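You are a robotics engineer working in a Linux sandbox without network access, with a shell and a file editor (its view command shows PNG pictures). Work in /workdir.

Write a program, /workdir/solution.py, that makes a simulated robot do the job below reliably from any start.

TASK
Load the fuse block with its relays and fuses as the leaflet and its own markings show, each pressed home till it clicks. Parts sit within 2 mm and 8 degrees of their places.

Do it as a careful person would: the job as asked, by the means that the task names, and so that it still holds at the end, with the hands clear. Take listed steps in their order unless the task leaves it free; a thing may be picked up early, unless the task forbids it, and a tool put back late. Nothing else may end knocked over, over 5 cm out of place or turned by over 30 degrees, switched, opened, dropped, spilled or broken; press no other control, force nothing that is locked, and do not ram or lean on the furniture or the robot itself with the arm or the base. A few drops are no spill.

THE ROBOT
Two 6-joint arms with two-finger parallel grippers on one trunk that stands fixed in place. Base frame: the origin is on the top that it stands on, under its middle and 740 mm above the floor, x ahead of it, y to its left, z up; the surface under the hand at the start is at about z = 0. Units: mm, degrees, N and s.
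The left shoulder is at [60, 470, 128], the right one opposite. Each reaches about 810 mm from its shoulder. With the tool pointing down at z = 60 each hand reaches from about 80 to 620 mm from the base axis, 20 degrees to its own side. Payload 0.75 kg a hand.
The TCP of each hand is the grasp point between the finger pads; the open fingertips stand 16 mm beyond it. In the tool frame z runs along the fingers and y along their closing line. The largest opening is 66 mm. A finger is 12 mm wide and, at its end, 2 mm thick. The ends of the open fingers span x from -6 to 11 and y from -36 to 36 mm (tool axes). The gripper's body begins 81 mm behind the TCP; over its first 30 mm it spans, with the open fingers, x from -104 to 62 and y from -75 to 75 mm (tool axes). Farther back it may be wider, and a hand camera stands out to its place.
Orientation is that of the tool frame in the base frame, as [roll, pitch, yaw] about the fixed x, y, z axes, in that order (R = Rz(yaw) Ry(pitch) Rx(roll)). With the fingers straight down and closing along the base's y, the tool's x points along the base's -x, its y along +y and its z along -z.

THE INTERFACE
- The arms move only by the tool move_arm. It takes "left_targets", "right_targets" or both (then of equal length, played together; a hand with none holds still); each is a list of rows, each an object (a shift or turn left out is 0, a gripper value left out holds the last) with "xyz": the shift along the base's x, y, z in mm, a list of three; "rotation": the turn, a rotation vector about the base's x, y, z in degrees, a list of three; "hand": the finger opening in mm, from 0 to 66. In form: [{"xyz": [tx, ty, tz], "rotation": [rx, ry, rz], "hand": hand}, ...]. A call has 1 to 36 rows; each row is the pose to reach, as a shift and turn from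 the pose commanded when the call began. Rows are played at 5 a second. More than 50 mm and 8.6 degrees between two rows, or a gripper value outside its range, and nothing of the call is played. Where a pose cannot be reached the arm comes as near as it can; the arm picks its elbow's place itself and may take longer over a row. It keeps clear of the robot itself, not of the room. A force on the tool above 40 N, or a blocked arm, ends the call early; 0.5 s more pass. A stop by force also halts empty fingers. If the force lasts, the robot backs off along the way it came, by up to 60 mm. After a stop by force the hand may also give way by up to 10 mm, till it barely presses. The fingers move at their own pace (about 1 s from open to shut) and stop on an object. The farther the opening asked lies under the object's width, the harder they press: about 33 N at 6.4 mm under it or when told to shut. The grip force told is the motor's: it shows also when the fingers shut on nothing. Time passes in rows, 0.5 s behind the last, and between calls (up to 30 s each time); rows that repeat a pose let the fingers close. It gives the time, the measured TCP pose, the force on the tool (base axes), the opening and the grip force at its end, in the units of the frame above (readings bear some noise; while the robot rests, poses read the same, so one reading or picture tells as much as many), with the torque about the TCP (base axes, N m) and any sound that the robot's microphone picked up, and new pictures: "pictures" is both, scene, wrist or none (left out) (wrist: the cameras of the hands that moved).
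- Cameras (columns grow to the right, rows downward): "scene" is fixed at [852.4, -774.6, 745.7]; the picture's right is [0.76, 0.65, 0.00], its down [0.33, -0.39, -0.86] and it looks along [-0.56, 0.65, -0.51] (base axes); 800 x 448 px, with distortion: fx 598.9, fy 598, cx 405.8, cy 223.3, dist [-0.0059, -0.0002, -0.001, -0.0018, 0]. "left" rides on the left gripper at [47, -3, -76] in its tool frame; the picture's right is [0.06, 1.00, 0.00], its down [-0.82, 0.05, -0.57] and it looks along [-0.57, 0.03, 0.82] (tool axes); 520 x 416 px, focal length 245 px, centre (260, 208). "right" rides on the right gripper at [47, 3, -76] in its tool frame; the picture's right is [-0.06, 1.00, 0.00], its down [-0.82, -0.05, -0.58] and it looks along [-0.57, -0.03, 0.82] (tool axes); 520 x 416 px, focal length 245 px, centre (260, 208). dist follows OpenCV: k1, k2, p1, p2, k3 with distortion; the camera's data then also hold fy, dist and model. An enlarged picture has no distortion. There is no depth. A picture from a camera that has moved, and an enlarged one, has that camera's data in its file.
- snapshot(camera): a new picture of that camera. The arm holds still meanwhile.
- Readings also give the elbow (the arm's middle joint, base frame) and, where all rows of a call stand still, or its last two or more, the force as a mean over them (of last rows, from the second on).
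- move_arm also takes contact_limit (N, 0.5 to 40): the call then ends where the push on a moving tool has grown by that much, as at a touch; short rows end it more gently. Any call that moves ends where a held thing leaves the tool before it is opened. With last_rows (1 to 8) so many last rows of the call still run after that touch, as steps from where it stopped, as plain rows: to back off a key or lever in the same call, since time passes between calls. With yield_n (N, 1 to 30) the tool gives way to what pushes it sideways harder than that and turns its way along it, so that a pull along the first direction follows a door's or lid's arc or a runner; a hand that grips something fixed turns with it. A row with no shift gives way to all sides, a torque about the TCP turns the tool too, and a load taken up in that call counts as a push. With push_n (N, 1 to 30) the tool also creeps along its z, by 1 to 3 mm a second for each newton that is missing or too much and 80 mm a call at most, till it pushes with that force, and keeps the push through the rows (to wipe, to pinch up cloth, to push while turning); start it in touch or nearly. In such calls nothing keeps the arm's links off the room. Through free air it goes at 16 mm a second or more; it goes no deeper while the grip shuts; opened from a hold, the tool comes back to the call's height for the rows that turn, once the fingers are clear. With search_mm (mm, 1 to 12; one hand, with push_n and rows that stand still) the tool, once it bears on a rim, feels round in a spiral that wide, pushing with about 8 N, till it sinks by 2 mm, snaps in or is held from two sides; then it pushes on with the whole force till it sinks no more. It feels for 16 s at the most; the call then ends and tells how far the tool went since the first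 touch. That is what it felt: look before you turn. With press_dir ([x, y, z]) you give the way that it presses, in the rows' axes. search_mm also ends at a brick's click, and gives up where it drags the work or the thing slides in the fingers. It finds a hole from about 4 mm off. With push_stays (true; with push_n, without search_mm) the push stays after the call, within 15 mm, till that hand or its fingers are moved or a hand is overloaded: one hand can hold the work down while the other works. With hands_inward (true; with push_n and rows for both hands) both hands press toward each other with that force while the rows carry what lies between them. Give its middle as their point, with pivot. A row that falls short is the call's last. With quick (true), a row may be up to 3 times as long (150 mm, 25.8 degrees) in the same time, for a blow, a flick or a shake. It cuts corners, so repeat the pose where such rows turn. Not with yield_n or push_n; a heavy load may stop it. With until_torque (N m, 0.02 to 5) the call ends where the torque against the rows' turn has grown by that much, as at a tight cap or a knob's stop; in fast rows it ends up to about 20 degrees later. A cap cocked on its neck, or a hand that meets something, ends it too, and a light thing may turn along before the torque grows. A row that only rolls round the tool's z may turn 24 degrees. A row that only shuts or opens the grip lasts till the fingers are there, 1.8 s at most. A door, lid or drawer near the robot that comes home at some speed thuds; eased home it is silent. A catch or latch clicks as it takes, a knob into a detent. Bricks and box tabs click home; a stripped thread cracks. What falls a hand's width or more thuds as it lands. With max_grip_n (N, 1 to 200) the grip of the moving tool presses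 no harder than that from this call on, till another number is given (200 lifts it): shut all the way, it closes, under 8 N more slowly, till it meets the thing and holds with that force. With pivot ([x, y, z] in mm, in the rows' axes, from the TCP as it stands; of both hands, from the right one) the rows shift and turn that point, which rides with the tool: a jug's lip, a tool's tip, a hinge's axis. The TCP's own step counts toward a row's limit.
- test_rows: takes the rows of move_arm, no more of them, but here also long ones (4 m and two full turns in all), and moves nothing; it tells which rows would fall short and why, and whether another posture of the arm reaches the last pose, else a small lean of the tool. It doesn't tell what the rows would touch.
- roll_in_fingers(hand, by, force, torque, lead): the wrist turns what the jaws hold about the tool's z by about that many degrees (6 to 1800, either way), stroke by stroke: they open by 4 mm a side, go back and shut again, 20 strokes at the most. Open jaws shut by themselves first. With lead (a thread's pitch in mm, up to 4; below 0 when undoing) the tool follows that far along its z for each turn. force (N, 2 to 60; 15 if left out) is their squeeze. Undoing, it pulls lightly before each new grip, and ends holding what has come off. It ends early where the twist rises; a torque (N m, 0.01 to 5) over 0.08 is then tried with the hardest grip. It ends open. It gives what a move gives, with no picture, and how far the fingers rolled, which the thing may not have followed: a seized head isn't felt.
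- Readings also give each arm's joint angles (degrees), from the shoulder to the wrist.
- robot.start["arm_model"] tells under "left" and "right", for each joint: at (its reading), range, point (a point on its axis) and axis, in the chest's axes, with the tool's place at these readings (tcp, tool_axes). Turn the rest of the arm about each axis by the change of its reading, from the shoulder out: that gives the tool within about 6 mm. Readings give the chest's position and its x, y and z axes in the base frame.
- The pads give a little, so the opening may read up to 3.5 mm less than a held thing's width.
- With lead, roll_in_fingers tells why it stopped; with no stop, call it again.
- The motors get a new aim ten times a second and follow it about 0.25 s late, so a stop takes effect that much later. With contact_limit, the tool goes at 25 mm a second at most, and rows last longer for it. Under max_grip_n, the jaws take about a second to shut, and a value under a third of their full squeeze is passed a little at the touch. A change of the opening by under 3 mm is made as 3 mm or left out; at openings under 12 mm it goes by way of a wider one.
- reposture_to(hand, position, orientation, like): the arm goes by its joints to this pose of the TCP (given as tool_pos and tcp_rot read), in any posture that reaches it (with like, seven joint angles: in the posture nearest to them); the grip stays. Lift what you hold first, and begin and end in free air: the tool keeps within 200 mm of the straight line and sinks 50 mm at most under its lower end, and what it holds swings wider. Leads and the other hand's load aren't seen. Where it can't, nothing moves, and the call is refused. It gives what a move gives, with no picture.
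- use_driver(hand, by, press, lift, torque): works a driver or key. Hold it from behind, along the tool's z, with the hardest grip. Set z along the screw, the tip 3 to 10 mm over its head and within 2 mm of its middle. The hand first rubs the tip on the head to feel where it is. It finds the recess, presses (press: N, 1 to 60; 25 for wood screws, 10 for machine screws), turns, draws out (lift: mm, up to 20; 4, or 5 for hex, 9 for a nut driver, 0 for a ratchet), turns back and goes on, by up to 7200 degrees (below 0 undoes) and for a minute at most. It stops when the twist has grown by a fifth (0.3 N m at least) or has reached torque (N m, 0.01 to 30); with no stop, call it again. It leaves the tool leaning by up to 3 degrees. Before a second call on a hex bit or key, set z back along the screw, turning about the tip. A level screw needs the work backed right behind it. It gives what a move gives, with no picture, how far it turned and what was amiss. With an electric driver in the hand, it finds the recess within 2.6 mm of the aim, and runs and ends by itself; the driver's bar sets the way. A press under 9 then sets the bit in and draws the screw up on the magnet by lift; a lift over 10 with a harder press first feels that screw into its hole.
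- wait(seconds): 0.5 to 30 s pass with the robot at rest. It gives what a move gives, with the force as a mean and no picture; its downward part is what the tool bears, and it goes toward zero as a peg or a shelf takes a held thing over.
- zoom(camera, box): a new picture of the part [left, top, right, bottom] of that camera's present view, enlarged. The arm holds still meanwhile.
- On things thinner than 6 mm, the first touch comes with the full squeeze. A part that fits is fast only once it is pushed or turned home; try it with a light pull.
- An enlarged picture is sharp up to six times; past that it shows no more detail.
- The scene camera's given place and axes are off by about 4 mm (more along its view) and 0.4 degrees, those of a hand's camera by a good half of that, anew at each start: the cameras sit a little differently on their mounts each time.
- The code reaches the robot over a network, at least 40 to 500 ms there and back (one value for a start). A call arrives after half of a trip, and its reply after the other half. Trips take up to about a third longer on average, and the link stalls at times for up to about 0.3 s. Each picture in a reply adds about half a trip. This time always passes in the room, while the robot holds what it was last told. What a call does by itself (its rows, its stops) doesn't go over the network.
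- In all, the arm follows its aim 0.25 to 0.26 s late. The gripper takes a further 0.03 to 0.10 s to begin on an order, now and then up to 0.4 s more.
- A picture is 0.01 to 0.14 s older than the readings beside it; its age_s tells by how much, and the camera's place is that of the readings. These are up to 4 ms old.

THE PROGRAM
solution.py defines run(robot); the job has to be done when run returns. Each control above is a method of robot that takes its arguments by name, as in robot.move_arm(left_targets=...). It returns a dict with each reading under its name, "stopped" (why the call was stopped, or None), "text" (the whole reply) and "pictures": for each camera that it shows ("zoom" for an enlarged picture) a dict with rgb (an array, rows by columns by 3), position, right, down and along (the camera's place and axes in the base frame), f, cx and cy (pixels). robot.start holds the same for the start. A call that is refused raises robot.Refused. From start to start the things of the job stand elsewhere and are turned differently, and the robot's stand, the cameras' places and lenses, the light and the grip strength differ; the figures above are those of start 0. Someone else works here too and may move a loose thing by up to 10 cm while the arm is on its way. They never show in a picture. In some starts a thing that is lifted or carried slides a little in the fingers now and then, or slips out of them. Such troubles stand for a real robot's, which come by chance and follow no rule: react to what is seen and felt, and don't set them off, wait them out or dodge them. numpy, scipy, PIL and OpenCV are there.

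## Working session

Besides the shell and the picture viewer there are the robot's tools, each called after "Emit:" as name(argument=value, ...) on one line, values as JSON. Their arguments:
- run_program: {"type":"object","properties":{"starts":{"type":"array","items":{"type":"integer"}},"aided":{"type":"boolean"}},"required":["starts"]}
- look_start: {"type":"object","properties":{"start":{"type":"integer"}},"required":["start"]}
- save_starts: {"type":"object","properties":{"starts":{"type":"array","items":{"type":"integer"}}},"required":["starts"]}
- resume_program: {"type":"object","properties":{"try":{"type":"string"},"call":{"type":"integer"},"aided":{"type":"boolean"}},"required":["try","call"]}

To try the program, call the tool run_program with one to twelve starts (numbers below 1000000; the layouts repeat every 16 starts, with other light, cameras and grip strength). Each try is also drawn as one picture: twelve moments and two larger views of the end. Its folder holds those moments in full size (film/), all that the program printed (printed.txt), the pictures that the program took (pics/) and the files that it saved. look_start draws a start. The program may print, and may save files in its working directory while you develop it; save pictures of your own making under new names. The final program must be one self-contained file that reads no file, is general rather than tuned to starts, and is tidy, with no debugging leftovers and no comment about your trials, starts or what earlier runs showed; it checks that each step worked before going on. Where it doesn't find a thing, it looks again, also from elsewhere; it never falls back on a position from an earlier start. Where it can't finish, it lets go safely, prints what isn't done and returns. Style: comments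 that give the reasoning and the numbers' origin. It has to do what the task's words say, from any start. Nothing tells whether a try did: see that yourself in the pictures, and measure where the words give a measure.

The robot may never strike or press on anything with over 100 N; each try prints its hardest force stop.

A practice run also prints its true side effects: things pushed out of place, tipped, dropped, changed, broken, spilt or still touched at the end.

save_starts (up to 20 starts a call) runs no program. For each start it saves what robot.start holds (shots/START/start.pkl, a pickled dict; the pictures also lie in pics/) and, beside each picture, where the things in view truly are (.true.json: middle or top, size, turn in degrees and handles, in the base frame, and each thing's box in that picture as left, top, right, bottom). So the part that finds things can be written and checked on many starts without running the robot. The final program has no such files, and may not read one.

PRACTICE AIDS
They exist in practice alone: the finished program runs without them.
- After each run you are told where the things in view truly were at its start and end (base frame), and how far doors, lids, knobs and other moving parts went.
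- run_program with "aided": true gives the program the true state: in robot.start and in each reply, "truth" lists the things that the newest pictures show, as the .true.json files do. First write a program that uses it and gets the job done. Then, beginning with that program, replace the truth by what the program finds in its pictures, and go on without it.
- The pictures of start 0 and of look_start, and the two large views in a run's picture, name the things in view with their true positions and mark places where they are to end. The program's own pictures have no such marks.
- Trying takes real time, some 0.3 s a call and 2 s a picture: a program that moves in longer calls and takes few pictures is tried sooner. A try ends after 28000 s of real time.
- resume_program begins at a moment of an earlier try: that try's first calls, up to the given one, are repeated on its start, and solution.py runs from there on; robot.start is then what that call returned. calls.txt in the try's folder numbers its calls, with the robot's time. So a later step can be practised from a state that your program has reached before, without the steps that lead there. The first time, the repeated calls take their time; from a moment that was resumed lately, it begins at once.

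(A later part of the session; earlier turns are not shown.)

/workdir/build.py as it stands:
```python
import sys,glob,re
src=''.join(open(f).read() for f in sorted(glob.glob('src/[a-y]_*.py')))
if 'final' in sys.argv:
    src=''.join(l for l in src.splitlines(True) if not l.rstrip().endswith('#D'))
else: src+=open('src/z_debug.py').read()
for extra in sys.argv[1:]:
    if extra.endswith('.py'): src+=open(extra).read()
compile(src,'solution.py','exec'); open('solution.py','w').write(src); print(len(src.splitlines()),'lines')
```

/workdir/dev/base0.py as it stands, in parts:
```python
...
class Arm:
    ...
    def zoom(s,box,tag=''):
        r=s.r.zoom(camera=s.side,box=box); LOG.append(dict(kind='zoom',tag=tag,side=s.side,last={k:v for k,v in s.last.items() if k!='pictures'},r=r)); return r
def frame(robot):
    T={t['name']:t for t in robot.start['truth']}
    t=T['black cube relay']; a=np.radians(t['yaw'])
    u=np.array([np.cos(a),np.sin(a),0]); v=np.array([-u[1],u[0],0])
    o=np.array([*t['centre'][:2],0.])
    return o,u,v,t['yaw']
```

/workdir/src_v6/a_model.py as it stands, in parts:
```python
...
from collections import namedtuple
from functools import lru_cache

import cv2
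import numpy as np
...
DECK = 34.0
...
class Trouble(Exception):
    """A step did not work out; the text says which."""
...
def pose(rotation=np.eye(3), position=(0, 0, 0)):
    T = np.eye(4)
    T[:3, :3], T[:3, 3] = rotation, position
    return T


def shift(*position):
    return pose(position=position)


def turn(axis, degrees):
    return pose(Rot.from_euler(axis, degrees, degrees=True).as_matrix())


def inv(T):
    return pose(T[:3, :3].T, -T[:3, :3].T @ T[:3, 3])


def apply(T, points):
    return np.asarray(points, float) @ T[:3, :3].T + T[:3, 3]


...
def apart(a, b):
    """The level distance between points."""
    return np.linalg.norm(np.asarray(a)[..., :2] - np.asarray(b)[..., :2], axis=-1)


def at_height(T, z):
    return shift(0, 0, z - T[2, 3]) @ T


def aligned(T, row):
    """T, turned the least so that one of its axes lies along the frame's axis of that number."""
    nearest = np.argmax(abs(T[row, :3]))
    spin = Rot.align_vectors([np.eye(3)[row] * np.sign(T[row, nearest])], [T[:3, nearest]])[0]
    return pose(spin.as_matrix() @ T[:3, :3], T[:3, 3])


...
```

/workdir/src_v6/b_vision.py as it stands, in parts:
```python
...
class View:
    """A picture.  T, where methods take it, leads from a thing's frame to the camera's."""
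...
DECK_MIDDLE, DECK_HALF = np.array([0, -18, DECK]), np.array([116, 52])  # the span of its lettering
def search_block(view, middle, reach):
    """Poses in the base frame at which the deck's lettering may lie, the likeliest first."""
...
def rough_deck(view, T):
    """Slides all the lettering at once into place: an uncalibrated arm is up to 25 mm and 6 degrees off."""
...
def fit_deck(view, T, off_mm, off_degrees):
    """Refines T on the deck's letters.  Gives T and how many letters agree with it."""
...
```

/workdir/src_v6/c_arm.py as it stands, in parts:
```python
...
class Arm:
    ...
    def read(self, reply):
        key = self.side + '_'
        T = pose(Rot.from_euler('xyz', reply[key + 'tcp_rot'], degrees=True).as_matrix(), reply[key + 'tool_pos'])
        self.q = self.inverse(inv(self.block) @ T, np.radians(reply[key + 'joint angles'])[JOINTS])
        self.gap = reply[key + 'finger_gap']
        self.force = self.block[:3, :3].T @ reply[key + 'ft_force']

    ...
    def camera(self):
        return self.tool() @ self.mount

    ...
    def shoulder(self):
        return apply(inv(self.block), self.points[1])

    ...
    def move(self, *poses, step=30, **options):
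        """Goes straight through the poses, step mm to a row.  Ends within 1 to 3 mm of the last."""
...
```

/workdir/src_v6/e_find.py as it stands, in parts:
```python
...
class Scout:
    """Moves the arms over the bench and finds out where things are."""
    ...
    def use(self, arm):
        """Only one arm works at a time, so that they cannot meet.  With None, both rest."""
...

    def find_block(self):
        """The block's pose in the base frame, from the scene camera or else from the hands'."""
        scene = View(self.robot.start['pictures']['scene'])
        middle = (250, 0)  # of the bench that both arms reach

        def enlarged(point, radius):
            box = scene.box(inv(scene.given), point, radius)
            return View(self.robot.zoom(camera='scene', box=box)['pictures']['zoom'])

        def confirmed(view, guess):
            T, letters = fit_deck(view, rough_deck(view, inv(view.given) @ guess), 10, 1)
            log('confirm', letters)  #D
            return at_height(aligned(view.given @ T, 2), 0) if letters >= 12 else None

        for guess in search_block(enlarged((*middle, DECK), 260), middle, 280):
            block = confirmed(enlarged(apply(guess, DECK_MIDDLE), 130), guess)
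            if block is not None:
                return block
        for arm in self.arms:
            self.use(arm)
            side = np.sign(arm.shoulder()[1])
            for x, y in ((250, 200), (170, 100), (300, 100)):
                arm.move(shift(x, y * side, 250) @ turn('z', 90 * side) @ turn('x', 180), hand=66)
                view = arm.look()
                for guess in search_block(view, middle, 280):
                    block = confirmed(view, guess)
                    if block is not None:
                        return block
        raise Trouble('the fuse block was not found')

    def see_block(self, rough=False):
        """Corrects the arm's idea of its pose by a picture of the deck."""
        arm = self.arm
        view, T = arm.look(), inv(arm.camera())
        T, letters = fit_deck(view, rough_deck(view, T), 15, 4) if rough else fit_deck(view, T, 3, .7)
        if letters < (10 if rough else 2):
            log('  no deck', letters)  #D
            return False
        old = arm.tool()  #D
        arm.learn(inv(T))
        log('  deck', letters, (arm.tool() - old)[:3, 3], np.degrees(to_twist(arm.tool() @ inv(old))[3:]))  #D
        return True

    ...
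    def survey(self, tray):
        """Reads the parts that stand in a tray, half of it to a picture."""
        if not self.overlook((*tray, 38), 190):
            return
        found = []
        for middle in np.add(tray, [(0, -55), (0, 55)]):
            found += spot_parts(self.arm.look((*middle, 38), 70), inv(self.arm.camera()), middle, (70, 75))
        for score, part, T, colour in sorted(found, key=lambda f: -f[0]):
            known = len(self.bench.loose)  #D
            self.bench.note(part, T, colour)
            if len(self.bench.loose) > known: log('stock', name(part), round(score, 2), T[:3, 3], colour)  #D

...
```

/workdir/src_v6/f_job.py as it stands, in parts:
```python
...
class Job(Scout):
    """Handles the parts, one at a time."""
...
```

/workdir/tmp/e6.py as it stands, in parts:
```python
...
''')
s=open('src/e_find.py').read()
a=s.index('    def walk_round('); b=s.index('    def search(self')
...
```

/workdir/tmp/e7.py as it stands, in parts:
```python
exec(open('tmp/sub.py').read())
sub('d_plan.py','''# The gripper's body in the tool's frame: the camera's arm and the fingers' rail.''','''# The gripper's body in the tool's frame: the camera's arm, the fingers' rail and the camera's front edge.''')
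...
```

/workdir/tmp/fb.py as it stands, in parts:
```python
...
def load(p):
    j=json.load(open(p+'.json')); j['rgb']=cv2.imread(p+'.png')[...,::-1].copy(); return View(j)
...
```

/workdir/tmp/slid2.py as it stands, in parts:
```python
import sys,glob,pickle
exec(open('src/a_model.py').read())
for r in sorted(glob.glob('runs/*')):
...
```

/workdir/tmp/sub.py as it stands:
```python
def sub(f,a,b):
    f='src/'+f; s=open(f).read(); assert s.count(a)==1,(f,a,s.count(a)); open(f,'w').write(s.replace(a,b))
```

```bash
cd /workdir && cat > tmp/e1.py <<'E'
s=open('src/e_find.py').read()
a=s.index('    def find_block(self):'); b=s.index('    def see_block(self')
new='''    def sight_block(self, camera, off_degrees):
        """The block's pose in the base frame, if this camera shows it.  Its axes may be so far off."""
        whole = View(self.robot.snapshot(camera=camera)['pictures'][camera])
        middle, eye = (250, 0), shift(*whole.given[:3, 3])  # the middle of the bench that both arms reach

        def enlarged(point, radius):
            box = whole.box(inv(whole.given), point, radius)
            return View(self.robot.zoom(camera=camera, box=box)['pictures']['zoom'])

        for guess in search_block(enlarged((*middle, DECK), 260), middle, 280):
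            view = enlarged(apply(guess, DECK_MIDDLE), 130)
            T, letters = fit_deck(view, rough_deck(view, inv(view.given) @ guess), 10, off_degrees)
            log('confirm', camera, letters)  #D
            if letters >= 12:  # a wrong guess gets next to none of the 48
                block = view.given @ T
                levelling = pose(aligned(block, 2)[:3, :3] @ block[:3, :3].T)  # any slant is the camera's
                return at_height(eye @ levelling @ inv(eye) @ block, 0)
        return None

    def lookouts(self):
        """Takes each hand to a few places high over the bench, first that of the arm nearer the scene camera."""
        eye = self.robot.start['pictures']['scene']['position']
        for arm in sorted(self.arms, key=lambda arm: apart(arm.shoulder(), eye)):
            self.use(arm)
            side = np.sign(arm.shoulder()[1])
            for x, y in ((170, 100), (330, 50), (200, -40), (400, 330)):
                arm.move(shift(x, y * side, 220) @ turn('z', 90 * side) @ turn('x', 180), hand=66)
                yield arm

    def find_block(self):
        """The block's pose in the base frame.  The scene camera tells it best, but an arm may stand in its way."""
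        sightings = chain([self.sight_block('scene', 1)],
                          (self.sight_block('scene', 1) for _ in self.lookouts()),
                          (self.sight_block(arm.side, 4) for arm in self.lookouts()))
        for block in sightings:
            if block is not None:
                return block
        raise Trouble('the fuse block was not found')

'''
open('src/e_find.py','w').write(s[:a]+new+s[b:])
s=open('src/a_model.py').read()
s=s.replace('from functools import lru_cache\n','from functools import lru_cache\nfrom itertools import chain\n')
open('src/a_model.py','w').write(s)
s=open('src/e_find.py').read()
s=s.replace("for score, part, T, colour in sorted(found, key=lambda f: -f[0]):\n","for _, part, T, colour in sorted(found, key=lambda f: -f[0]):\n")
open('src/e_find.py','w').write(s)
E
python tmp/e1.py; grep -n "for _, part, T, colour" -A4 src/e_find.py; grep -h "confirm" runs/0[23]*/log.txt | awk '{print $NF}' | sort -n | uniq -c; ls shots/0 shots/0/pics; python - <<'E'
import json
for s in (0,5,8):
    j=json.load(open(f'/workdir/shots/{s}/pics/000_scene.true.json'))
    for t in (j if isinstance(j,list) else j.get('things',j)):
        if 'relay' not in str(t)[:60] and 'fuse\'' not in str(t)[:60]: print(s,str(t)[:300])
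E
```

```text
127:        for _, part, T, colour in sorted(found, key=lambda f: -f[0]):
128-            known = len(self.bench.loose)  #D
129-            self.bench.note(part, T, colour)
130-            if len(self.bench.loose) > known: log('stock', name(part), round(score, 2), T[:3, 3], colour)  #D
131-
      1 31
      3 38
      1 39
      1 40
     47 45
shots/0:
pics
start.pkl

shots/0/pics:
000_left.json
000_left.png
000_left.true.json
000_right.json
000_right.png
000_right.true.json
000_scene.json
000_scene.png
000_scene.true.json
```

```bash
cd /workdir && sed -i "s/log('stock', name(part), round(score, 2), /log('stock', name(part), /; s/next to none of the 48/next to none of the 45/" src/e_find.py && python - <<'E'
import cv2,numpy as np,json
ims=[cv2.resize(cv2.imread(f'shots/{s}/pics/000_scene.png'),(500,280)) for s in range(16)]
for s,i in enumerate(ims): cv2.putText(i,str(s),(5,25),0,.8,(0,255,255),2)
cv2.imwrite('tmp/a.png',np.vstack([np.hstack(ims[i:i+4]) for i in range(0,16,4)]))
j=json.load(open('shots/5/pics/000_scene.true.json')); print(str(j)[:600])
import glob
names=set()
for f in glob.glob('shots/*/pics/*.true.json'):
    j=json.load(open(f))
    for t in (j if isinstance(j,list) else j['things']): names.add(t['name'] if 'name' in t else str(t)[:30])
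print(names)
E
```

```text
{'time_s': 0.0, 'things': [{'name': 'black cube relay', 'centre': [379.0, 118.0, 22.0], 'size': [28.0, 28.0, 37.0], 'yaw': -97.0, 'tilt': 0, 'foot_top_z': [3.0, 40.0], 'box': [270, 364, 299, 393]}, {'name': 'grey cube relay', 'centre': [428.0, 112.0, 22.0], 'size': [28.0, 28.0, 37.0], 'yaw': -97.0, 'tilt': 0, 'foot_top_z': [3.0, 40.0], 'box': [241, 350, 271, 379]}, {'name': 'blue cube relay', 'centre': [372.0, 64.0, 22.0], 'size': [28.0, 28.0, 37.0], 'yaw': -97.0, 'tilt': 0, 'foot_top_z': [3.0, 40.0], 'box': [290, 333, 317, 362]}, {'name': 'brown cube relay', 'centre': [422.0, 58.0, 22.0], 'si
{'green micro relay', 'yellow cartridge fuse', 'black micro relay', 'yellow maxi fuse', 'red maxi fuse', 'pink cartridge fuse', 'green cartridge fuse', 'blue maxi fuse', 'red cartridge fuse', 'orange maxi fuse', 'blue cartridge fuse', 'brown cube relay', 'white micro relay', 'blue cube relay', 'black cube relay', 'grey cube relay'}
```

View /workdir/tmp/a.png

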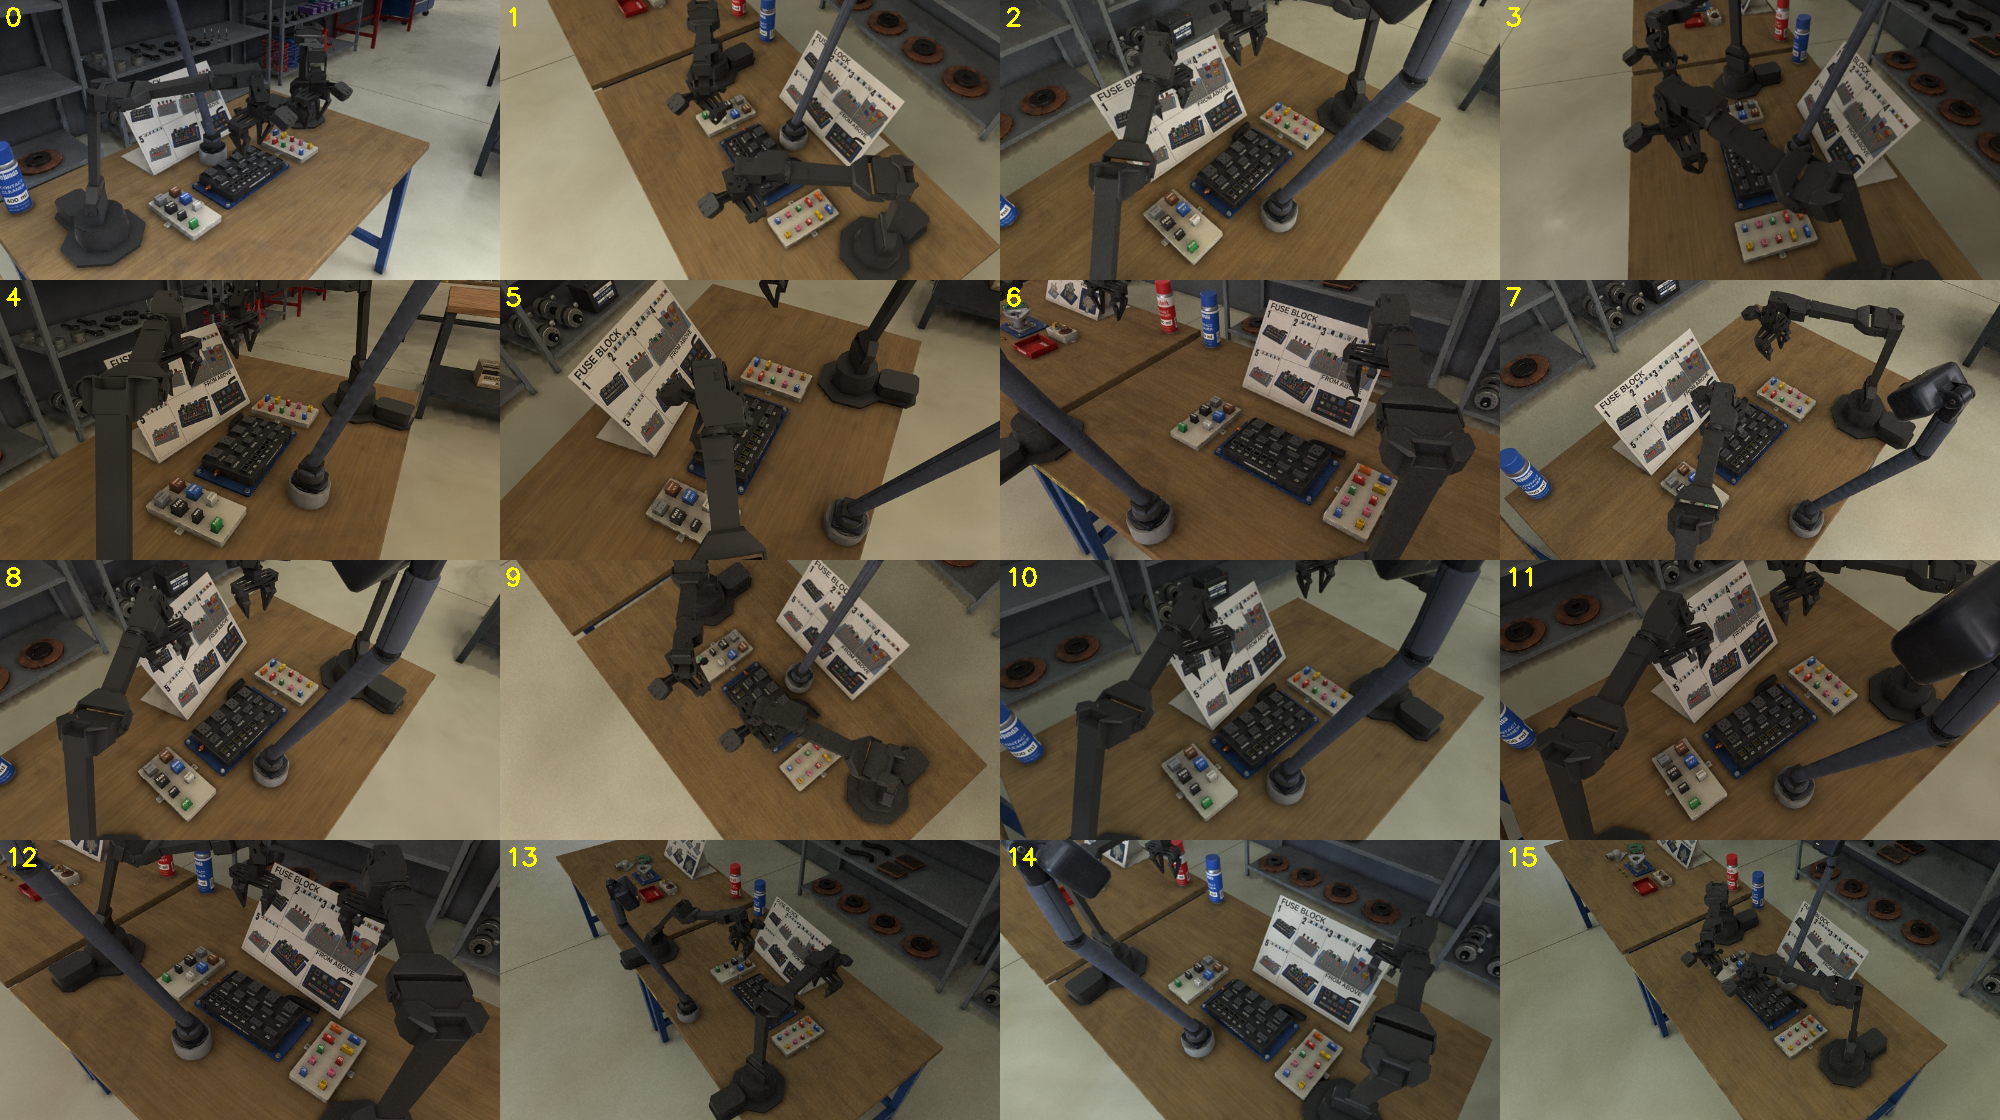

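```bash
cd /workdir && python - <<'E'
exec(open('tmp/sub.py').read())
sub('src/e_find.py','''            for x, y in ((170, 100), (330, 50), (200, -40), (400, 330)):
                arm.move(shift(x, y * side, 220) @ turn('z', 90 * side) @ turn('x', 180), hand=66)
''','''            for x, y in ((170, 100), (240, 100), (310, 100), (280, 560)):
                arm.move(shift(x, y * side, 250) @ turn('y', 180), hand=66)
''')
E
cat src/z_debug.py; cat > tmp/x_look.py <<'E'

def _run(self):
    for arm in (*self.arms, None):
        self.use(arm)
    f = lambda B: None if B is None else (*B[:2, 3].round().tolist(), round(float(np.degrees(np.arctan2(B[1, 0], B[0, 0]))), 1))
    print('scene', f(self.sight_block('scene', 1)))
    for arm in self.lookouts():
        print(arm.side, f(self.sight_block('scene', 1)), f(self.sight_block(arm.side, 4)))
Job.run = _run
E
python build.py tmp/x_look.py
```

```text
import pickle, time, sys
np.set_printoptions(precision=2, suppress=True, linewidth=200)
LOG = []; LINES = []
def log(*a):
    LINES.append(f'{Recorder.calls:4d} ' + ' '.join(str(round(float(x), 2)) if isinstance(x, (float, np.floating)) else str(x) for x in a))
def keep(**k):
    if 'view' in k:
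        v = k.pop('view'); k['pic'] = dict(jpg=cv2.imencode('.png', getattr(v, 'raw', v.rgb))[1], f=v.f, cx=v.centre[0], cy=v.centre[1])
    k['call'] = Recorder.calls; LOG.append(k)
def remark(arm, reply):
    note = [l for l in reply['text'].split('\n') if not l.startswith(('left_', 'right_', 'chest', 't:', 'stopped', 'stops so far')) and 'joints allow' not in l]
    if note or reply['stopped']: log('  !', (reply['stopped'] or '').replace('; the commanded pose is now the measured one', ' [reset]'), note, arm.force, arm.gap)
class Recorder:
    calls = 0
    def __init__(s, r): s.r = r; s.start = r.start; s.Refused = r.Refused; s.t0 = time.time(); LOG.append(dict(kind='start', r=r.start))
    def __getattr__(s, n):
        def call(**k):
            r = getattr(s.r, n)(**k); Recorder.calls += 1
            LOG.append(dict(kind=n, args=k, call=Recorder.calls, r={a: b for a, b in r.items() if a != 'pictures'})); return r
        return call
    def save(s):
        open('log.txt', 'w').write('\n'.join(LINES) + '\n'); pickle.dump(LOG, open('log.pkl', 'wb'))
1689 linesTraceback (most recent call last):
  File "<stdin>", line 2, in <module>
  File "<string>", line 2, in sub
FileNotFoundError: [Errno 2] No such file or directory: 'src/src/e_find.py'
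```

Emit:
run_program(starts=[69,65,72,21], aided=true)

```text
start 69: the program ran to its end; ended at 132 s after 91 calls; force stops 0; side effects: none; picture: runs/035_start69/film.png
truly, at the start (base frame, mm): black cube relay middle [379.0, 118.0, 22.0], turned -97.0 degrees; grey cube relay middle [428.0, 112.0, 22.0], turned -97.0 degrees; blue cube relay middle [372.0, 64.0, 22.0], turned -97.0 degrees; brown cube relay middle [422.0, 58.0, 22.0], turned -97.0 degrees; white micro relay middle [323.0, 70.0, 22.0], turned -97.0 degrees; green micro relay middle [279.0, 129.0, 22.0], turned -97.0 degrees; black micro relay middle [329.0, 124.0, 22.0], turned -97.0 degrees; red maxi fuse middle [336.0, -380.0, 20.0], turned -97.0 degrees; orange maxi fuse middle [375.0, -385.0, 20.0], turned -97.0 degrees; yellow maxi fuse middle [329.0, -434.0, 20.0], turned -97.0 degrees; blue maxi fuse middle [369.0, -439.0, 20.0], turned -97.0 degrees; pink cartridge fuse middle [256.0, -371.0, 24.0], turned -97.0 degrees; green cartridge fuse middle [296.0, -376.0, 24.0], turned -97.0 degrees; blue cartridge fuse middle [216.0, -367.0, 24.0], turned -97.0 degrees; red cartridge fuse middle [290.0, -429.0, 24.0], turned -97.0 degrees; yellow cartridge fuse middle [210.0, -420.0, 24.0], turned -97.0 degrees
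truly, at the end (base frame, mm): black cube relay middle [379.0, 118.0, 22.0], turned -97.0 degrees; grey cube relay middle [428.0, 112.0, 22.0], turned -97.0 degrees; blue cube relay middle [372.0, 64.0, 22.0], turned -97.0 degrees; brown cube relay middle [422.0, 58.0, 22.0], turned -97.0 degrees; white micro relay middle [323.0, 70.0, 22.0], turned -97.0 degrees; green micro relay middle [279.0, 129.0, 22.0], turned -97.0 degrees; black micro relay middle [329.0, 124.0, 22.0], turned -97.0 degrees; red maxi fuse middle [336.0, -380.0, 20.0], turned -97.0 degrees; orange maxi fuse middle [375.0, -385.0, 20.0], turned -97.0 degrees; yellow maxi fuse middle [329.0, -434.0, 20.0], turned -97.0 degrees; blue maxi fuse middle [369.0, -439.0, 20.0], turned -97.0 degrees; pink cartridge fuse middle [256.0, -371.0, 24.0], turned -97.0 degrees; green cartridge fuse middle [296.0, -376.0, 24.0], turned -97.0 degrees; blue cartridge fuse middle [216.0, -367.0, 24.0], turned -97.0 degrees; red cartridge fuse middle [290.0, -429.0, 24.0], turned -97.0 degrees; yellow cartridge fuse middle [210.0, -420.0, 24.0], turned -97.0 degrees
scene None
right (323.0, -154.0, -96.7) (324.0, -145.0, -96.4)
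right (324.0, -154.0, -96.7) (323.0, -143.0, -97.1)
right (323.0, -154.0, -96.7) None
right (323.0, -154.0, -96.7) None
left None (333.0, -154.0, -95.7)
left None (333.0, -159.0, -94.9)
left (323.0, -154.0, -96.7) (331.0, -154.0, -94.4)
left None None
Not done: the black cube relay FAN is not home in its socket.
Not done: the grey cube relay PUMP is not home in its socket.
Not done: the blue cube relay MAIN is not home in its socket.
Not done: the brown cube relay START is not home in its socket.
Not done: the white micro relay HORN is not home in its socket.
Not done: the green micro relay FOG is not home in its socket.
Not done: the black micro relay WIPE is not home in its socket.
Not done: the red maxi fuse 50 is not home in its socket.
Not done: the orange maxi fuse 40 is not home in its socket.
Not done: the blue maxi fuse 60 is not home in its socket.
Not done: the yellow maxi fuse 20 is not home in its socket.
Not done: the pink cartridge fuse 30 is not home in its socket.
Not done: the green cartridge fuse 40 is not home in its socket.
Not done: the blue cartridge fuse 20 is not home in its socket.
Not done: the red cartridge fuse 50 is not home in its socket.
Not done: the yellow cartridge fuse 60 is not home in its socket.
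Not done: the pink cartridge fuse 30 is not home in its socket.

start 65: the program ran to its end; ended at 117 s after 73 calls; force stops 0; side effects: none; picture: runs/035_start65/film.png
truly, at the start (base frame, mm): black cube relay middle [117.0, -260.0, 22.0], turned 87.0 degrees; grey cube relay middle [68.0, -257.0, 22.0], turned 87.0 degrees; blue cube relay middle [120.0, -206.0, 22.0], turned 87.0 degrees; brown cube relay middle [70.0, -203.0, 22.0], turned 87.0 degrees; white micro relay middle [170.0, -208.0, 22.0], turned 87.0 degrees; green micro relay middle [217.0, -265.0, 22.0], turned 87.0 degrees; black micro relay middle [167.0, -262.0, 22.0], turned 87.0 degrees; red maxi fuse middle [130.0, 241.0, 20.0], turned 87.0 degrees; orange maxi fuse middle [90.0, 243.0, 20.0], turned 87.0 degrees; yellow maxi fuse middle [133.0, 294.0, 20.0], turned 87.0 degrees; blue maxi fuse middle [93.0, 297.0, 20.0], turned 87.0 degrees; pink cartridge fuse middle [210.0, 236.0, 24.0], turned 87.0 degrees; green cartridge fuse middle [170.0, 238.0, 24.0], turned 87.0 degrees; blue cartridge fuse middle [249.0, 234.0, 24.0], turned 87.0 degrees; red cartridge fuse middle [173.0, 292.0, 24.0], turned 87.0 degrees; yellow cartridge fuse middle [252.0, 288.0, 24.0], turned 87.0 degrees
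truly, at the end (base frame, mm): black cube relay middle [117.0, -260.0, 22.0], turned 87.0 degrees; grey cube relay middle [68.0, -257.0, 22.0], turned 87.0 degrees; blue cube relay middle [120.0, -206.0, 22.0], turned 87.0 degrees; brown cube relay middle [70.0, -203.0, 22.0], turned 87.0 degrees; white micro relay middle [170.0, -208.0, 22.0], turned 87.0 degrees; green micro relay middle [217.0, -265.0, 22.0], turned 87.0 degrees; black micro relay middle [167.0, -262.0, 22.0], turned 87.0 degrees; red maxi fuse middle [130.0, 241.0, 20.0], turned 87.0 degrees; orange maxi fuse middle [90.0, 243.0, 20.0], turned 87.0 degrees; yellow maxi fuse middle [133.0, 294.0, 20.0], turned 87.0 degrees; blue maxi fuse middle [93.0, 297.0, 20.0], turned 87.0 degrees; pink cartridge fuse middle [210.0, 236.0, 24.0], turned 87.0 degrees; green cartridge fuse middle [170.0, 238.0, 24.0], turned 87.0 degrees; blue cartridge fuse middle [249.0, 234.0, 24.0], turned 87.0 degrees; red cartridge fuse middle [173.0, 292.0, 24.0], turned 87.0 degrees; yellow cartridge fuse middle [252.0, 288.0, 24.0], turned 87.0 degrees
scene (156.0, 13.0, 86.8)
left (155.0, 13.0, 86.8) (157.0, 9.0, 91.2)
left (155.0, 13.0, 86.8) (154.0, -5.0, 91.7)
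left (156.0, 13.0, 86.8) (145.0, 5.0, 92.0)
left (156.0, 13.0, 86.8) None
right (156.0, 13.0, 86.8) (153.0, 16.0, 85.4)
right (156.0, 13.0, 86.8) (153.0, 20.0, 85.4)
right (156.0, 13.0, 86.8) (150.0, 18.0, 85.3)
right (156.0, 13.0, 86.8) (161.0, 19.0, 85.4)
Not done: the black cube relay FAN is not home in its socket.
Not done: the grey cube relay PUMP is not home in its socket.
Not done: the blue cube relay MAIN is not home in its socket.
Not done: the brown cube relay START is not home in its socket.
Not done: the white micro relay HORN is not home in its socket.
Not done: the green micro relay FOG is not home in its socket.
Not done: the black micro relay WIPE is not home in its socket.
Not done: the red maxi fuse 50 is not home in its socket.
Not done: the orange maxi fuse 40 is not home in its socket.
Not done: the blue maxi fuse 60 is not home in its socket.
Not done: the yellow maxi fuse 20 is not home in its socket.
Not done: the pink cartridge fuse 30 is not home in its socket.
Not done: the green cartridge fuse 40 is not home in its socket.
Not done: the blue cartridge fuse 20 is not home in its socket.
Not done: the red cartridge fuse 50 is not home in its socket.
Not done: the yellow cartridge fuse 60 is not home in its socket.
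Not done: the pink cartridge fuse 30 is not home in its socket.

start 72: the program ran to its end; ended at 88 s after 79 calls; force stops 0; side effects: none; picture: runs/035_start72/film.png
truly, at the start (base frame, mm): black cube relay middle [175.0, 245.0, 22.0], turned -84.0 degrees; grey cube relay middle [225.0, 250.0, 22.0], turned -84.0 degrees; blue cube relay middle [180.0, 191.0, 22.0], turned -84.0 degrees; brown cube relay middle [230.0, 196.0, 22.0], turned -84.0 degrees; white micro relay middle [130.0, 186.0, 22.0], turned -84.0 degrees; green micro relay middle [75.0, 235.0, 22.0], turned -84.0 degrees; black micro relay middle [125.0, 240.0, 22.0], turned -84.0 degrees; red maxi fuse middle [239.0, -251.0, 20.0], turned -84.0 degrees; orange maxi fuse middle [278.0, -247.0, 20.0], turned -84.0 degrees; yellow maxi fuse middle [244.0, -305.0, 20.0], turned -84.0 degrees; blue maxi fuse middle [284.0, -301.0, 20.0], turned -84.0 degrees; pink cartridge fuse middle [159.0, -259.0, 24.0], turned -84.0 degrees; green cartridge fuse middle [199.0, -255.0, 24.0], turned -84.0 degrees; blue cartridge fuse middle [119.0, -263.0, 24.0], turned -84.0 degrees; red cartridge fuse middle [204.0, -309.0, 24.0], turned -84.0 degrees; yellow cartridge fuse middle [124.0, -317.0, 24.0], turned -84.0 degrees
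truly, at the end (base frame, mm): black cube relay middle [175.0, 245.0, 22.0], turned -84.0 degrees; grey cube relay middle [225.0, 250.0, 22.0], turned -84.0 degrees; blue cube relay middle [180.0, 191.0, 22.0], turned -84.0 degrees; brown cube relay middle [230.0, 196.0, 22.0], turned -84.0 degrees; white micro relay middle [130.0, 186.0, 22.0], turned -84.0 degrees; green micro relay middle [75.0, 235.0, 22.0], turned -84.0 degrees; black micro relay middle [125.0, 240.0, 22.0], turned -84.0 degrees; red maxi fuse middle [239.0, -251.0, 20.0], turned -84.0 degrees; orange maxi fuse middle [278.0, -247.0, 20.0], turned -84.0 degrees; yellow maxi fuse middle [244.0, -305.0, 20.0], turned -84.0 degrees; blue maxi fuse middle [284.0, -301.0, 20.0], turned -84.0 degrees; pink cartridge fuse middle [159.0, -259.0, 24.0], turned -84.0 degrees; green cartridge fuse middle [199.0, -255.0, 24.0], turned -84.0 degrees; blue cartridge fuse middle [119.0, -263.0, 24.0], turned -84.0 degrees; red cartridge fuse middle [204.0, -309.0, 24.0], turned -84.0 degrees; yellow cartridge fuse middle [124.0, -317.0, 24.0], turned -84.0 degrees
scene (186.0, -32.0, -84.3)
left (186.0, -32.0, -84.3) (188.0, -34.0, -84.7)
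left (186.0, -32.0, -84.3) None
left (186.0, -32.0, -84.3) (188.0, -34.0, -84.4)
left (186.0, -32.0, -84.3) None
right (186.0, -32.0, -84.3) (180.0, -29.0, -81.3)
right (186.0, -32.0, -84.3) None
right (186.0, -32.0, -84.3) (184.0, -29.0, -82.2)
right (186.0, -32.0, -84.3) None
Not done: the black cube relay FAN is not home in its socket.
Not done: the grey cube relay PUMP is not home in its socket.
Not done: the blue cube relay MAIN is not home in its socket.
Not done: the brown cube relay START is not home in its socket.
Not done: the white micro relay HORN is not home in its socket.
Not done: the green micro relay FOG is not home in its socket.
Not done: the black micro relay WIPE is not home in its socket.
Not done: the red maxi fuse 50 is not home in its socket.
Not done: the orange maxi fuse 40 is not home in its socket.
Not done: the blue maxi fuse 60 is not home in its socket.
Not done: the yellow maxi fuse 20 is not home in its socket.
Not done: the pink cartridge fuse 30 is not home in its socket.
Not done: the green cartridge fuse 40 is not home in its socket.
Not done: the blue cartridge fuse 20 is not home in its socket.
Not done: the red cartridge fuse 50 is not home in its socket.
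Not done: the yellow cartridge fuse 60 is not home in its socket.
Not done: the pink cartridge fuse 30 is not home in its socket.

start 21: the program ran to its end; ended at 95 s after 80 calls; force stops 0; side effects: none; picture: runs/035_start21/film.png
truly, at the start (base frame, mm): black cube relay middle [378.0, 118.0, 22.0], turned -97.0 degrees; grey cube relay middle [428.0, 112.0, 22.0], turned -97.0 degrees; blue cube relay middle [372.0, 64.0, 22.0], turned -97.0 degrees; brown cube relay middle [422.0, 59.0, 22.0], turned -97.0 degrees; white micro relay middle [323.0, 70.0, 22.0], turned -97.0 degrees; green micro relay middle [279.0, 130.0, 22.0], turned -97.0 degrees; black micro relay middle [329.0, 124.0, 22.0], turned -97.0 degrees; red maxi fuse middle [336.0, -380.0, 20.0], turned -97.0 degrees; orange maxi fuse middle [375.0, -385.0, 20.0], turned -97.0 degrees; yellow maxi fuse middle [329.0, -434.0, 20.0], turned -97.0 degrees; blue maxi fuse middle [369.0, -439.0, 20.0], turned -97.0 degrees; pink cartridge fuse middle [256.0, -371.0, 24.0], turned -97.0 degrees; green cartridge fuse middle [296.0, -376.0, 24.0], turned -97.0 degrees; blue cartridge fuse middle [217.0, -367.0, 24.0], turned -97.0 degrees; red cartridge fuse middle [290.0, -429.0, 24.0], turned -97.0 degrees; yellow cartridge fuse middle [210.0, -420.0, 24.0], turned -97.0 degrees
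truly, at the end (base frame, mm): black cube relay middle [378.0, 118.0, 22.0], turned -97.0 degrees; grey cube relay middle [428.0, 112.0, 22.0], turned -97.0 degrees; blue cube relay middle [372.0, 64.0, 22.0], turned -97.0 degrees; brown cube relay middle [422.0, 59.0, 22.0], turned -97.0 degrees; white micro relay middle [323.0, 70.0, 22.0], turned -97.0 degrees; green micro relay middle [279.0, 130.0, 22.0], turned -97.0 degrees; black micro relay middle [329.0, 124.0, 22.0], turned -97.0 degrees; red maxi fuse middle [336.0, -380.0, 20.0], turned -97.0 degrees; orange maxi fuse middle [375.0, -385.0, 20.0], turned -97.0 degrees; yellow maxi fuse middle [329.0, -434.0, 20.0], turned -97.0 degrees; blue maxi fuse middle [369.0, -439.0, 20.0], turned -97.0 degrees; pink cartridge fuse middle [256.0, -371.0, 24.0], turned -97.0 degrees; green cartridge fuse middle [296.0, -376.0, 24.0], turned -97.0 degrees; blue cartridge fuse middle [217.0, -367.0, 24.0], turned -97.0 degrees; red cartridge fuse middle [290.0, -429.0, 24.0], turned -97.0 degrees; yellow cartridge fuse middle [210.0, -420.0, 24.0], turned -97.0 degrees
scene (321.0, -159.0, -96.6)
right (321.0, -160.0, -96.6) (322.0, -145.0, -96.3)
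right (321.0, -160.0, -96.6) None
right (321.0, -159.0, -96.6) None
right (321.0, -159.0, -96.6) None
left (321.0, -159.0, -96.6) (335.0, -156.0, -95.8)
left (321.0, -159.0, -96.6) (335.0, -161.0, -95.0)
left (321.0, -159.0, -96.6) (333.0, -156.0, -94.5)
left (321.0, -159.0, -96.6) None
Not done: the black cube relay FAN is not home in its socket.
Not done: the grey cube relay PUMP is not home in its socket.
Not done: the blue cube relay MAIN is not home in its socket.
Not done: the brown cube relay START is not home in its socket.
Not done: the white micro relay HORN is not home in its socket.
Not done: the green micro relay FOG is not home in its socket.
Not done: the black micro relay WIPE is not home in its socket.
Not done: the red maxi fuse 50 is not home in its socket.
Not done: the orange maxi fuse 40 is not home in its socket.
Not done: the blue maxi fuse 60 is not home in its socket.
Not done: the yellow maxi fuse 20 is not home in its socket.
Not done: the pink cartridge fuse 30 is not home in its socket.
Not done: the green cartridge fuse 40 is not home in its socket.
Not done: the blue cartridge fuse 20 is not home in its socket.
Not done: the red cartridge fuse 50 is not home in its socket.
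Not done: the yellow cartridge fuse 60 is not home in its socket.
Not done: the pink cartridge fuse 30 is not home in its socket.
```

```bash
cd /workdir && python - <<'E'
exec(open('tmp/sub.py').read())
sub('e_find.py','''            for x, y in ((170, 100), (330, 50), (200, -40), (400, 330)):
                arm.move(shift(x, y * side, 220) @''','''            for x, y in ((170, 100), (300, 80), (200, -20), (330, 400)):
                arm.move(shift(x, y * side, 245) @''')
E
cat > tmp/x_blind.py <<'E'

_sight = Scout.sight_block
Scout.sight_block = lambda self, camera, off: None if camera == 'scene' else _sight(self, camera, off)
E
python build.py tmp/x_blind.py; grep -n "245" solution.py
```

```text
1683 lines
1137:                arm.move(shift(x, y * side, 245) @ turn('z', 90 * side) @ turn('x', 180), hand=66)
```

Emit:
run_program(starts=[65,21], aided=true)

```text
start 65: the program ran to its end; ended at 2919 s after 1476 calls; force stops 0; side effects: none; picture: runs/036_start65/film.png
truly, at the start (base frame, mm): black cube relay middle [117.0, -260.0, 22.0], turned 87.0 degrees; grey cube relay middle [68.0, -257.0, 22.0], turned 87.0 degrees; blue cube relay middle [120.0, -206.0, 22.0], turned 87.0 degrees; brown cube relay middle [70.0, -203.0, 22.0], turned 87.0 degrees; white micro relay middle [170.0, -208.0, 22.0], turned 87.0 degrees; green micro relay middle [217.0, -265.0, 22.0], turned 87.0 degrees; black micro relay middle [167.0, -262.0, 22.0], turned 87.0 degrees; red maxi fuse middle [130.0, 241.0, 20.0], turned 87.0 degrees; orange maxi fuse middle [90.0, 243.0, 20.0], turned 87.0 degrees; yellow maxi fuse middle [133.0, 294.0, 20.0], turned 87.0 degrees; blue maxi fuse middle [93.0, 297.0, 20.0], turned 87.0 degrees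; pink cartridge fuse middle [210.0, 236.0, 24.0], turned 87.0 degrees; green cartridge fuse middle [170.0, 238.0, 24.0], turned 87.0 degrees; blue cartridge fuse middle [249.0, 234.0, 24.0], turned 87.0 degrees; red cartridge fuse middle [173.0, 292.0, 24.0], turned 87.0 degrees; yellow cartridge fuse middle [252.0, 288.0, 24.0], turned 87.0 degrees
truly, at the end (base frame, mm): black cube relay middle [98.0, -74.0, 55.0], turned 87.0 degrees; grey cube relay middle [102.0, -12.0, 55.0], turned 87.0 degrees; blue cube relay middle [105.0, 50.0, 55.0], turned 87.0 degrees; brown cube relay middle [108.0, 111.0, 56.0], turned 87.0 degrees; white micro relay middle [149.0, -80.0, 55.0], turned 87.0 degrees; green micro relay middle [152.0, -32.0, 56.0], turned 87.0 degrees; black micro relay middle [154.0, 15.0, 55.0], turned 86.0 degrees; red maxi fuse middle [157.0, 66.0, 53.0], turned 87.0 degrees; orange maxi fuse middle [160.0, 114.0, 53.0], turned 87.0 degrees; yellow maxi fuse middle [208.0, 111.0, 53.0], turned 87.0 degrees; blue maxi fuse middle [205.0, 63.0, 53.0], turned 87.0 degrees; pink cartridge fuse middle [197.0, -91.0, 48.0], turned 87.0 degrees; green cartridge fuse middle [198.0, -67.0, 48.0], turned 87.0 degrees; blue cartridge fuse middle [199.0, -43.0, 48.0], turned 87.0 degrees; red cartridge fuse middle [201.0, -18.0, 48.0], turned 87.0 degrees; yellow cartridge fuse middle [202.0, 5.0, 48.0], turned 87.0 degrees
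brown cube relay START: its blades did not find the slots
brown cube relay START: its blades did not find the slots
brown cube relay START: its blades did not find the slots
brown cube relay START: its blades did not find the slots
brown cube relay START: its blades did not find the slots
blue cube relay MAIN: its blades did not find the slots
blue cube relay MAIN: its blades did not find the slots
blue cube relay MAIN: its blades did not find the slots
blue cube relay MAIN: its blades did not find the slots
blue cube relay MAIN: its blades did not find the slots
blue cartridge fuse 20: it is not where it was seen

start 21: the program ran to its end; ended at 904 s after 703 calls; force stops 0; side effects: none; picture: runs/036_start21/film.png
truly, at the start (base frame, mm): black cube relay middle [378.0, 118.0, 22.0], turned -97.0 degrees; grey cube relay middle [428.0, 112.0, 22.0], turned -97.0 degrees; blue cube relay middle [372.0, 64.0, 22.0], turned -97.0 degrees; brown cube relay middle [422.0, 59.0, 22.0], turned -97.0 degrees; white micro relay middle [323.0, 70.0, 22.0], turned -97.0 degrees; green micro relay middle [279.0, 130.0, 22.0], turned -97.0 degrees; black micro relay middle [329.0, 124.0, 22.0], turned -97.0 degrees; red maxi fuse middle [336.0, -380.0, 20.0], turned -97.0 degrees; orange maxi fuse middle [375.0, -385.0, 20.0], turned -97.0 degrees; yellow maxi fuse middle [329.0, -434.0, 20.0], turned -97.0 degrees; blue maxi fuse middle [369.0, -439.0, 20.0], turned -97.0 degrees; pink cartridge fuse middle [256.0, -371.0, 24.0], turned -97.0 degrees; green cartridge fuse middle [296.0, -376.0, 24.0], turned -97.0 degrees; blue cartridge fuse middle [217.0, -367.0, 24.0], turned -97.0 degrees; red cartridge fuse middle [290.0, -429.0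, 24.0], turned -97.0 degrees; yellow cartridge fuse middle [210.0, -420.0, 24.0], turned -97.0 degrees
truly, at the end (base frame, mm): black cube relay middle [386.0, -68.0, 55.0], turned -97.0 degrees; grey cube relay middle [379.0, -130.0, 55.0], turned -97.0 degrees; blue cube relay middle [372.0, -191.0, 55.0], turned -96.0 degrees; brown cube relay middle [365.0, -253.0, 55.0], turned -96.0 degrees; white micro relay middle [336.0, -59.0, 55.0], turned -97.0 degrees; green micro relay middle [330.0, -107.0, 55.0], turned -96.0 degrees; black micro relay middle [325.0, -154.0, 55.0], turned -96.0 degrees; red maxi fuse middle [319.0, -204.0, 53.0], turned -97.0 degrees; orange maxi fuse middle [313.0, -252.0, 53.0], turned -97.0 degrees; yellow maxi fuse middle [266.0, -246.0, 53.0], turned -97.0 degrees; blue maxi fuse middle [271.0, -198.0, 53.0], turned -97.0 degrees; pink cartridge fuse middle [275.0, -165.0, 48.0], turned -97.0 degrees; green cartridge fuse middle [286.0, -70.0, 48.0], turned -97.0 degrees; blue cartridge fuse middle [283.0, -93.0, 48.0], turned -96.0 degrees; red cartridge fuse middle [281.0, -117.0, 48.0], turned -96.0 degrees; yellow cartridge fuse middle [278.0, -141.0, 48.0], turned -97.0 degrees
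yellow cartridge fuse 60: something is in the way of the fingers
```

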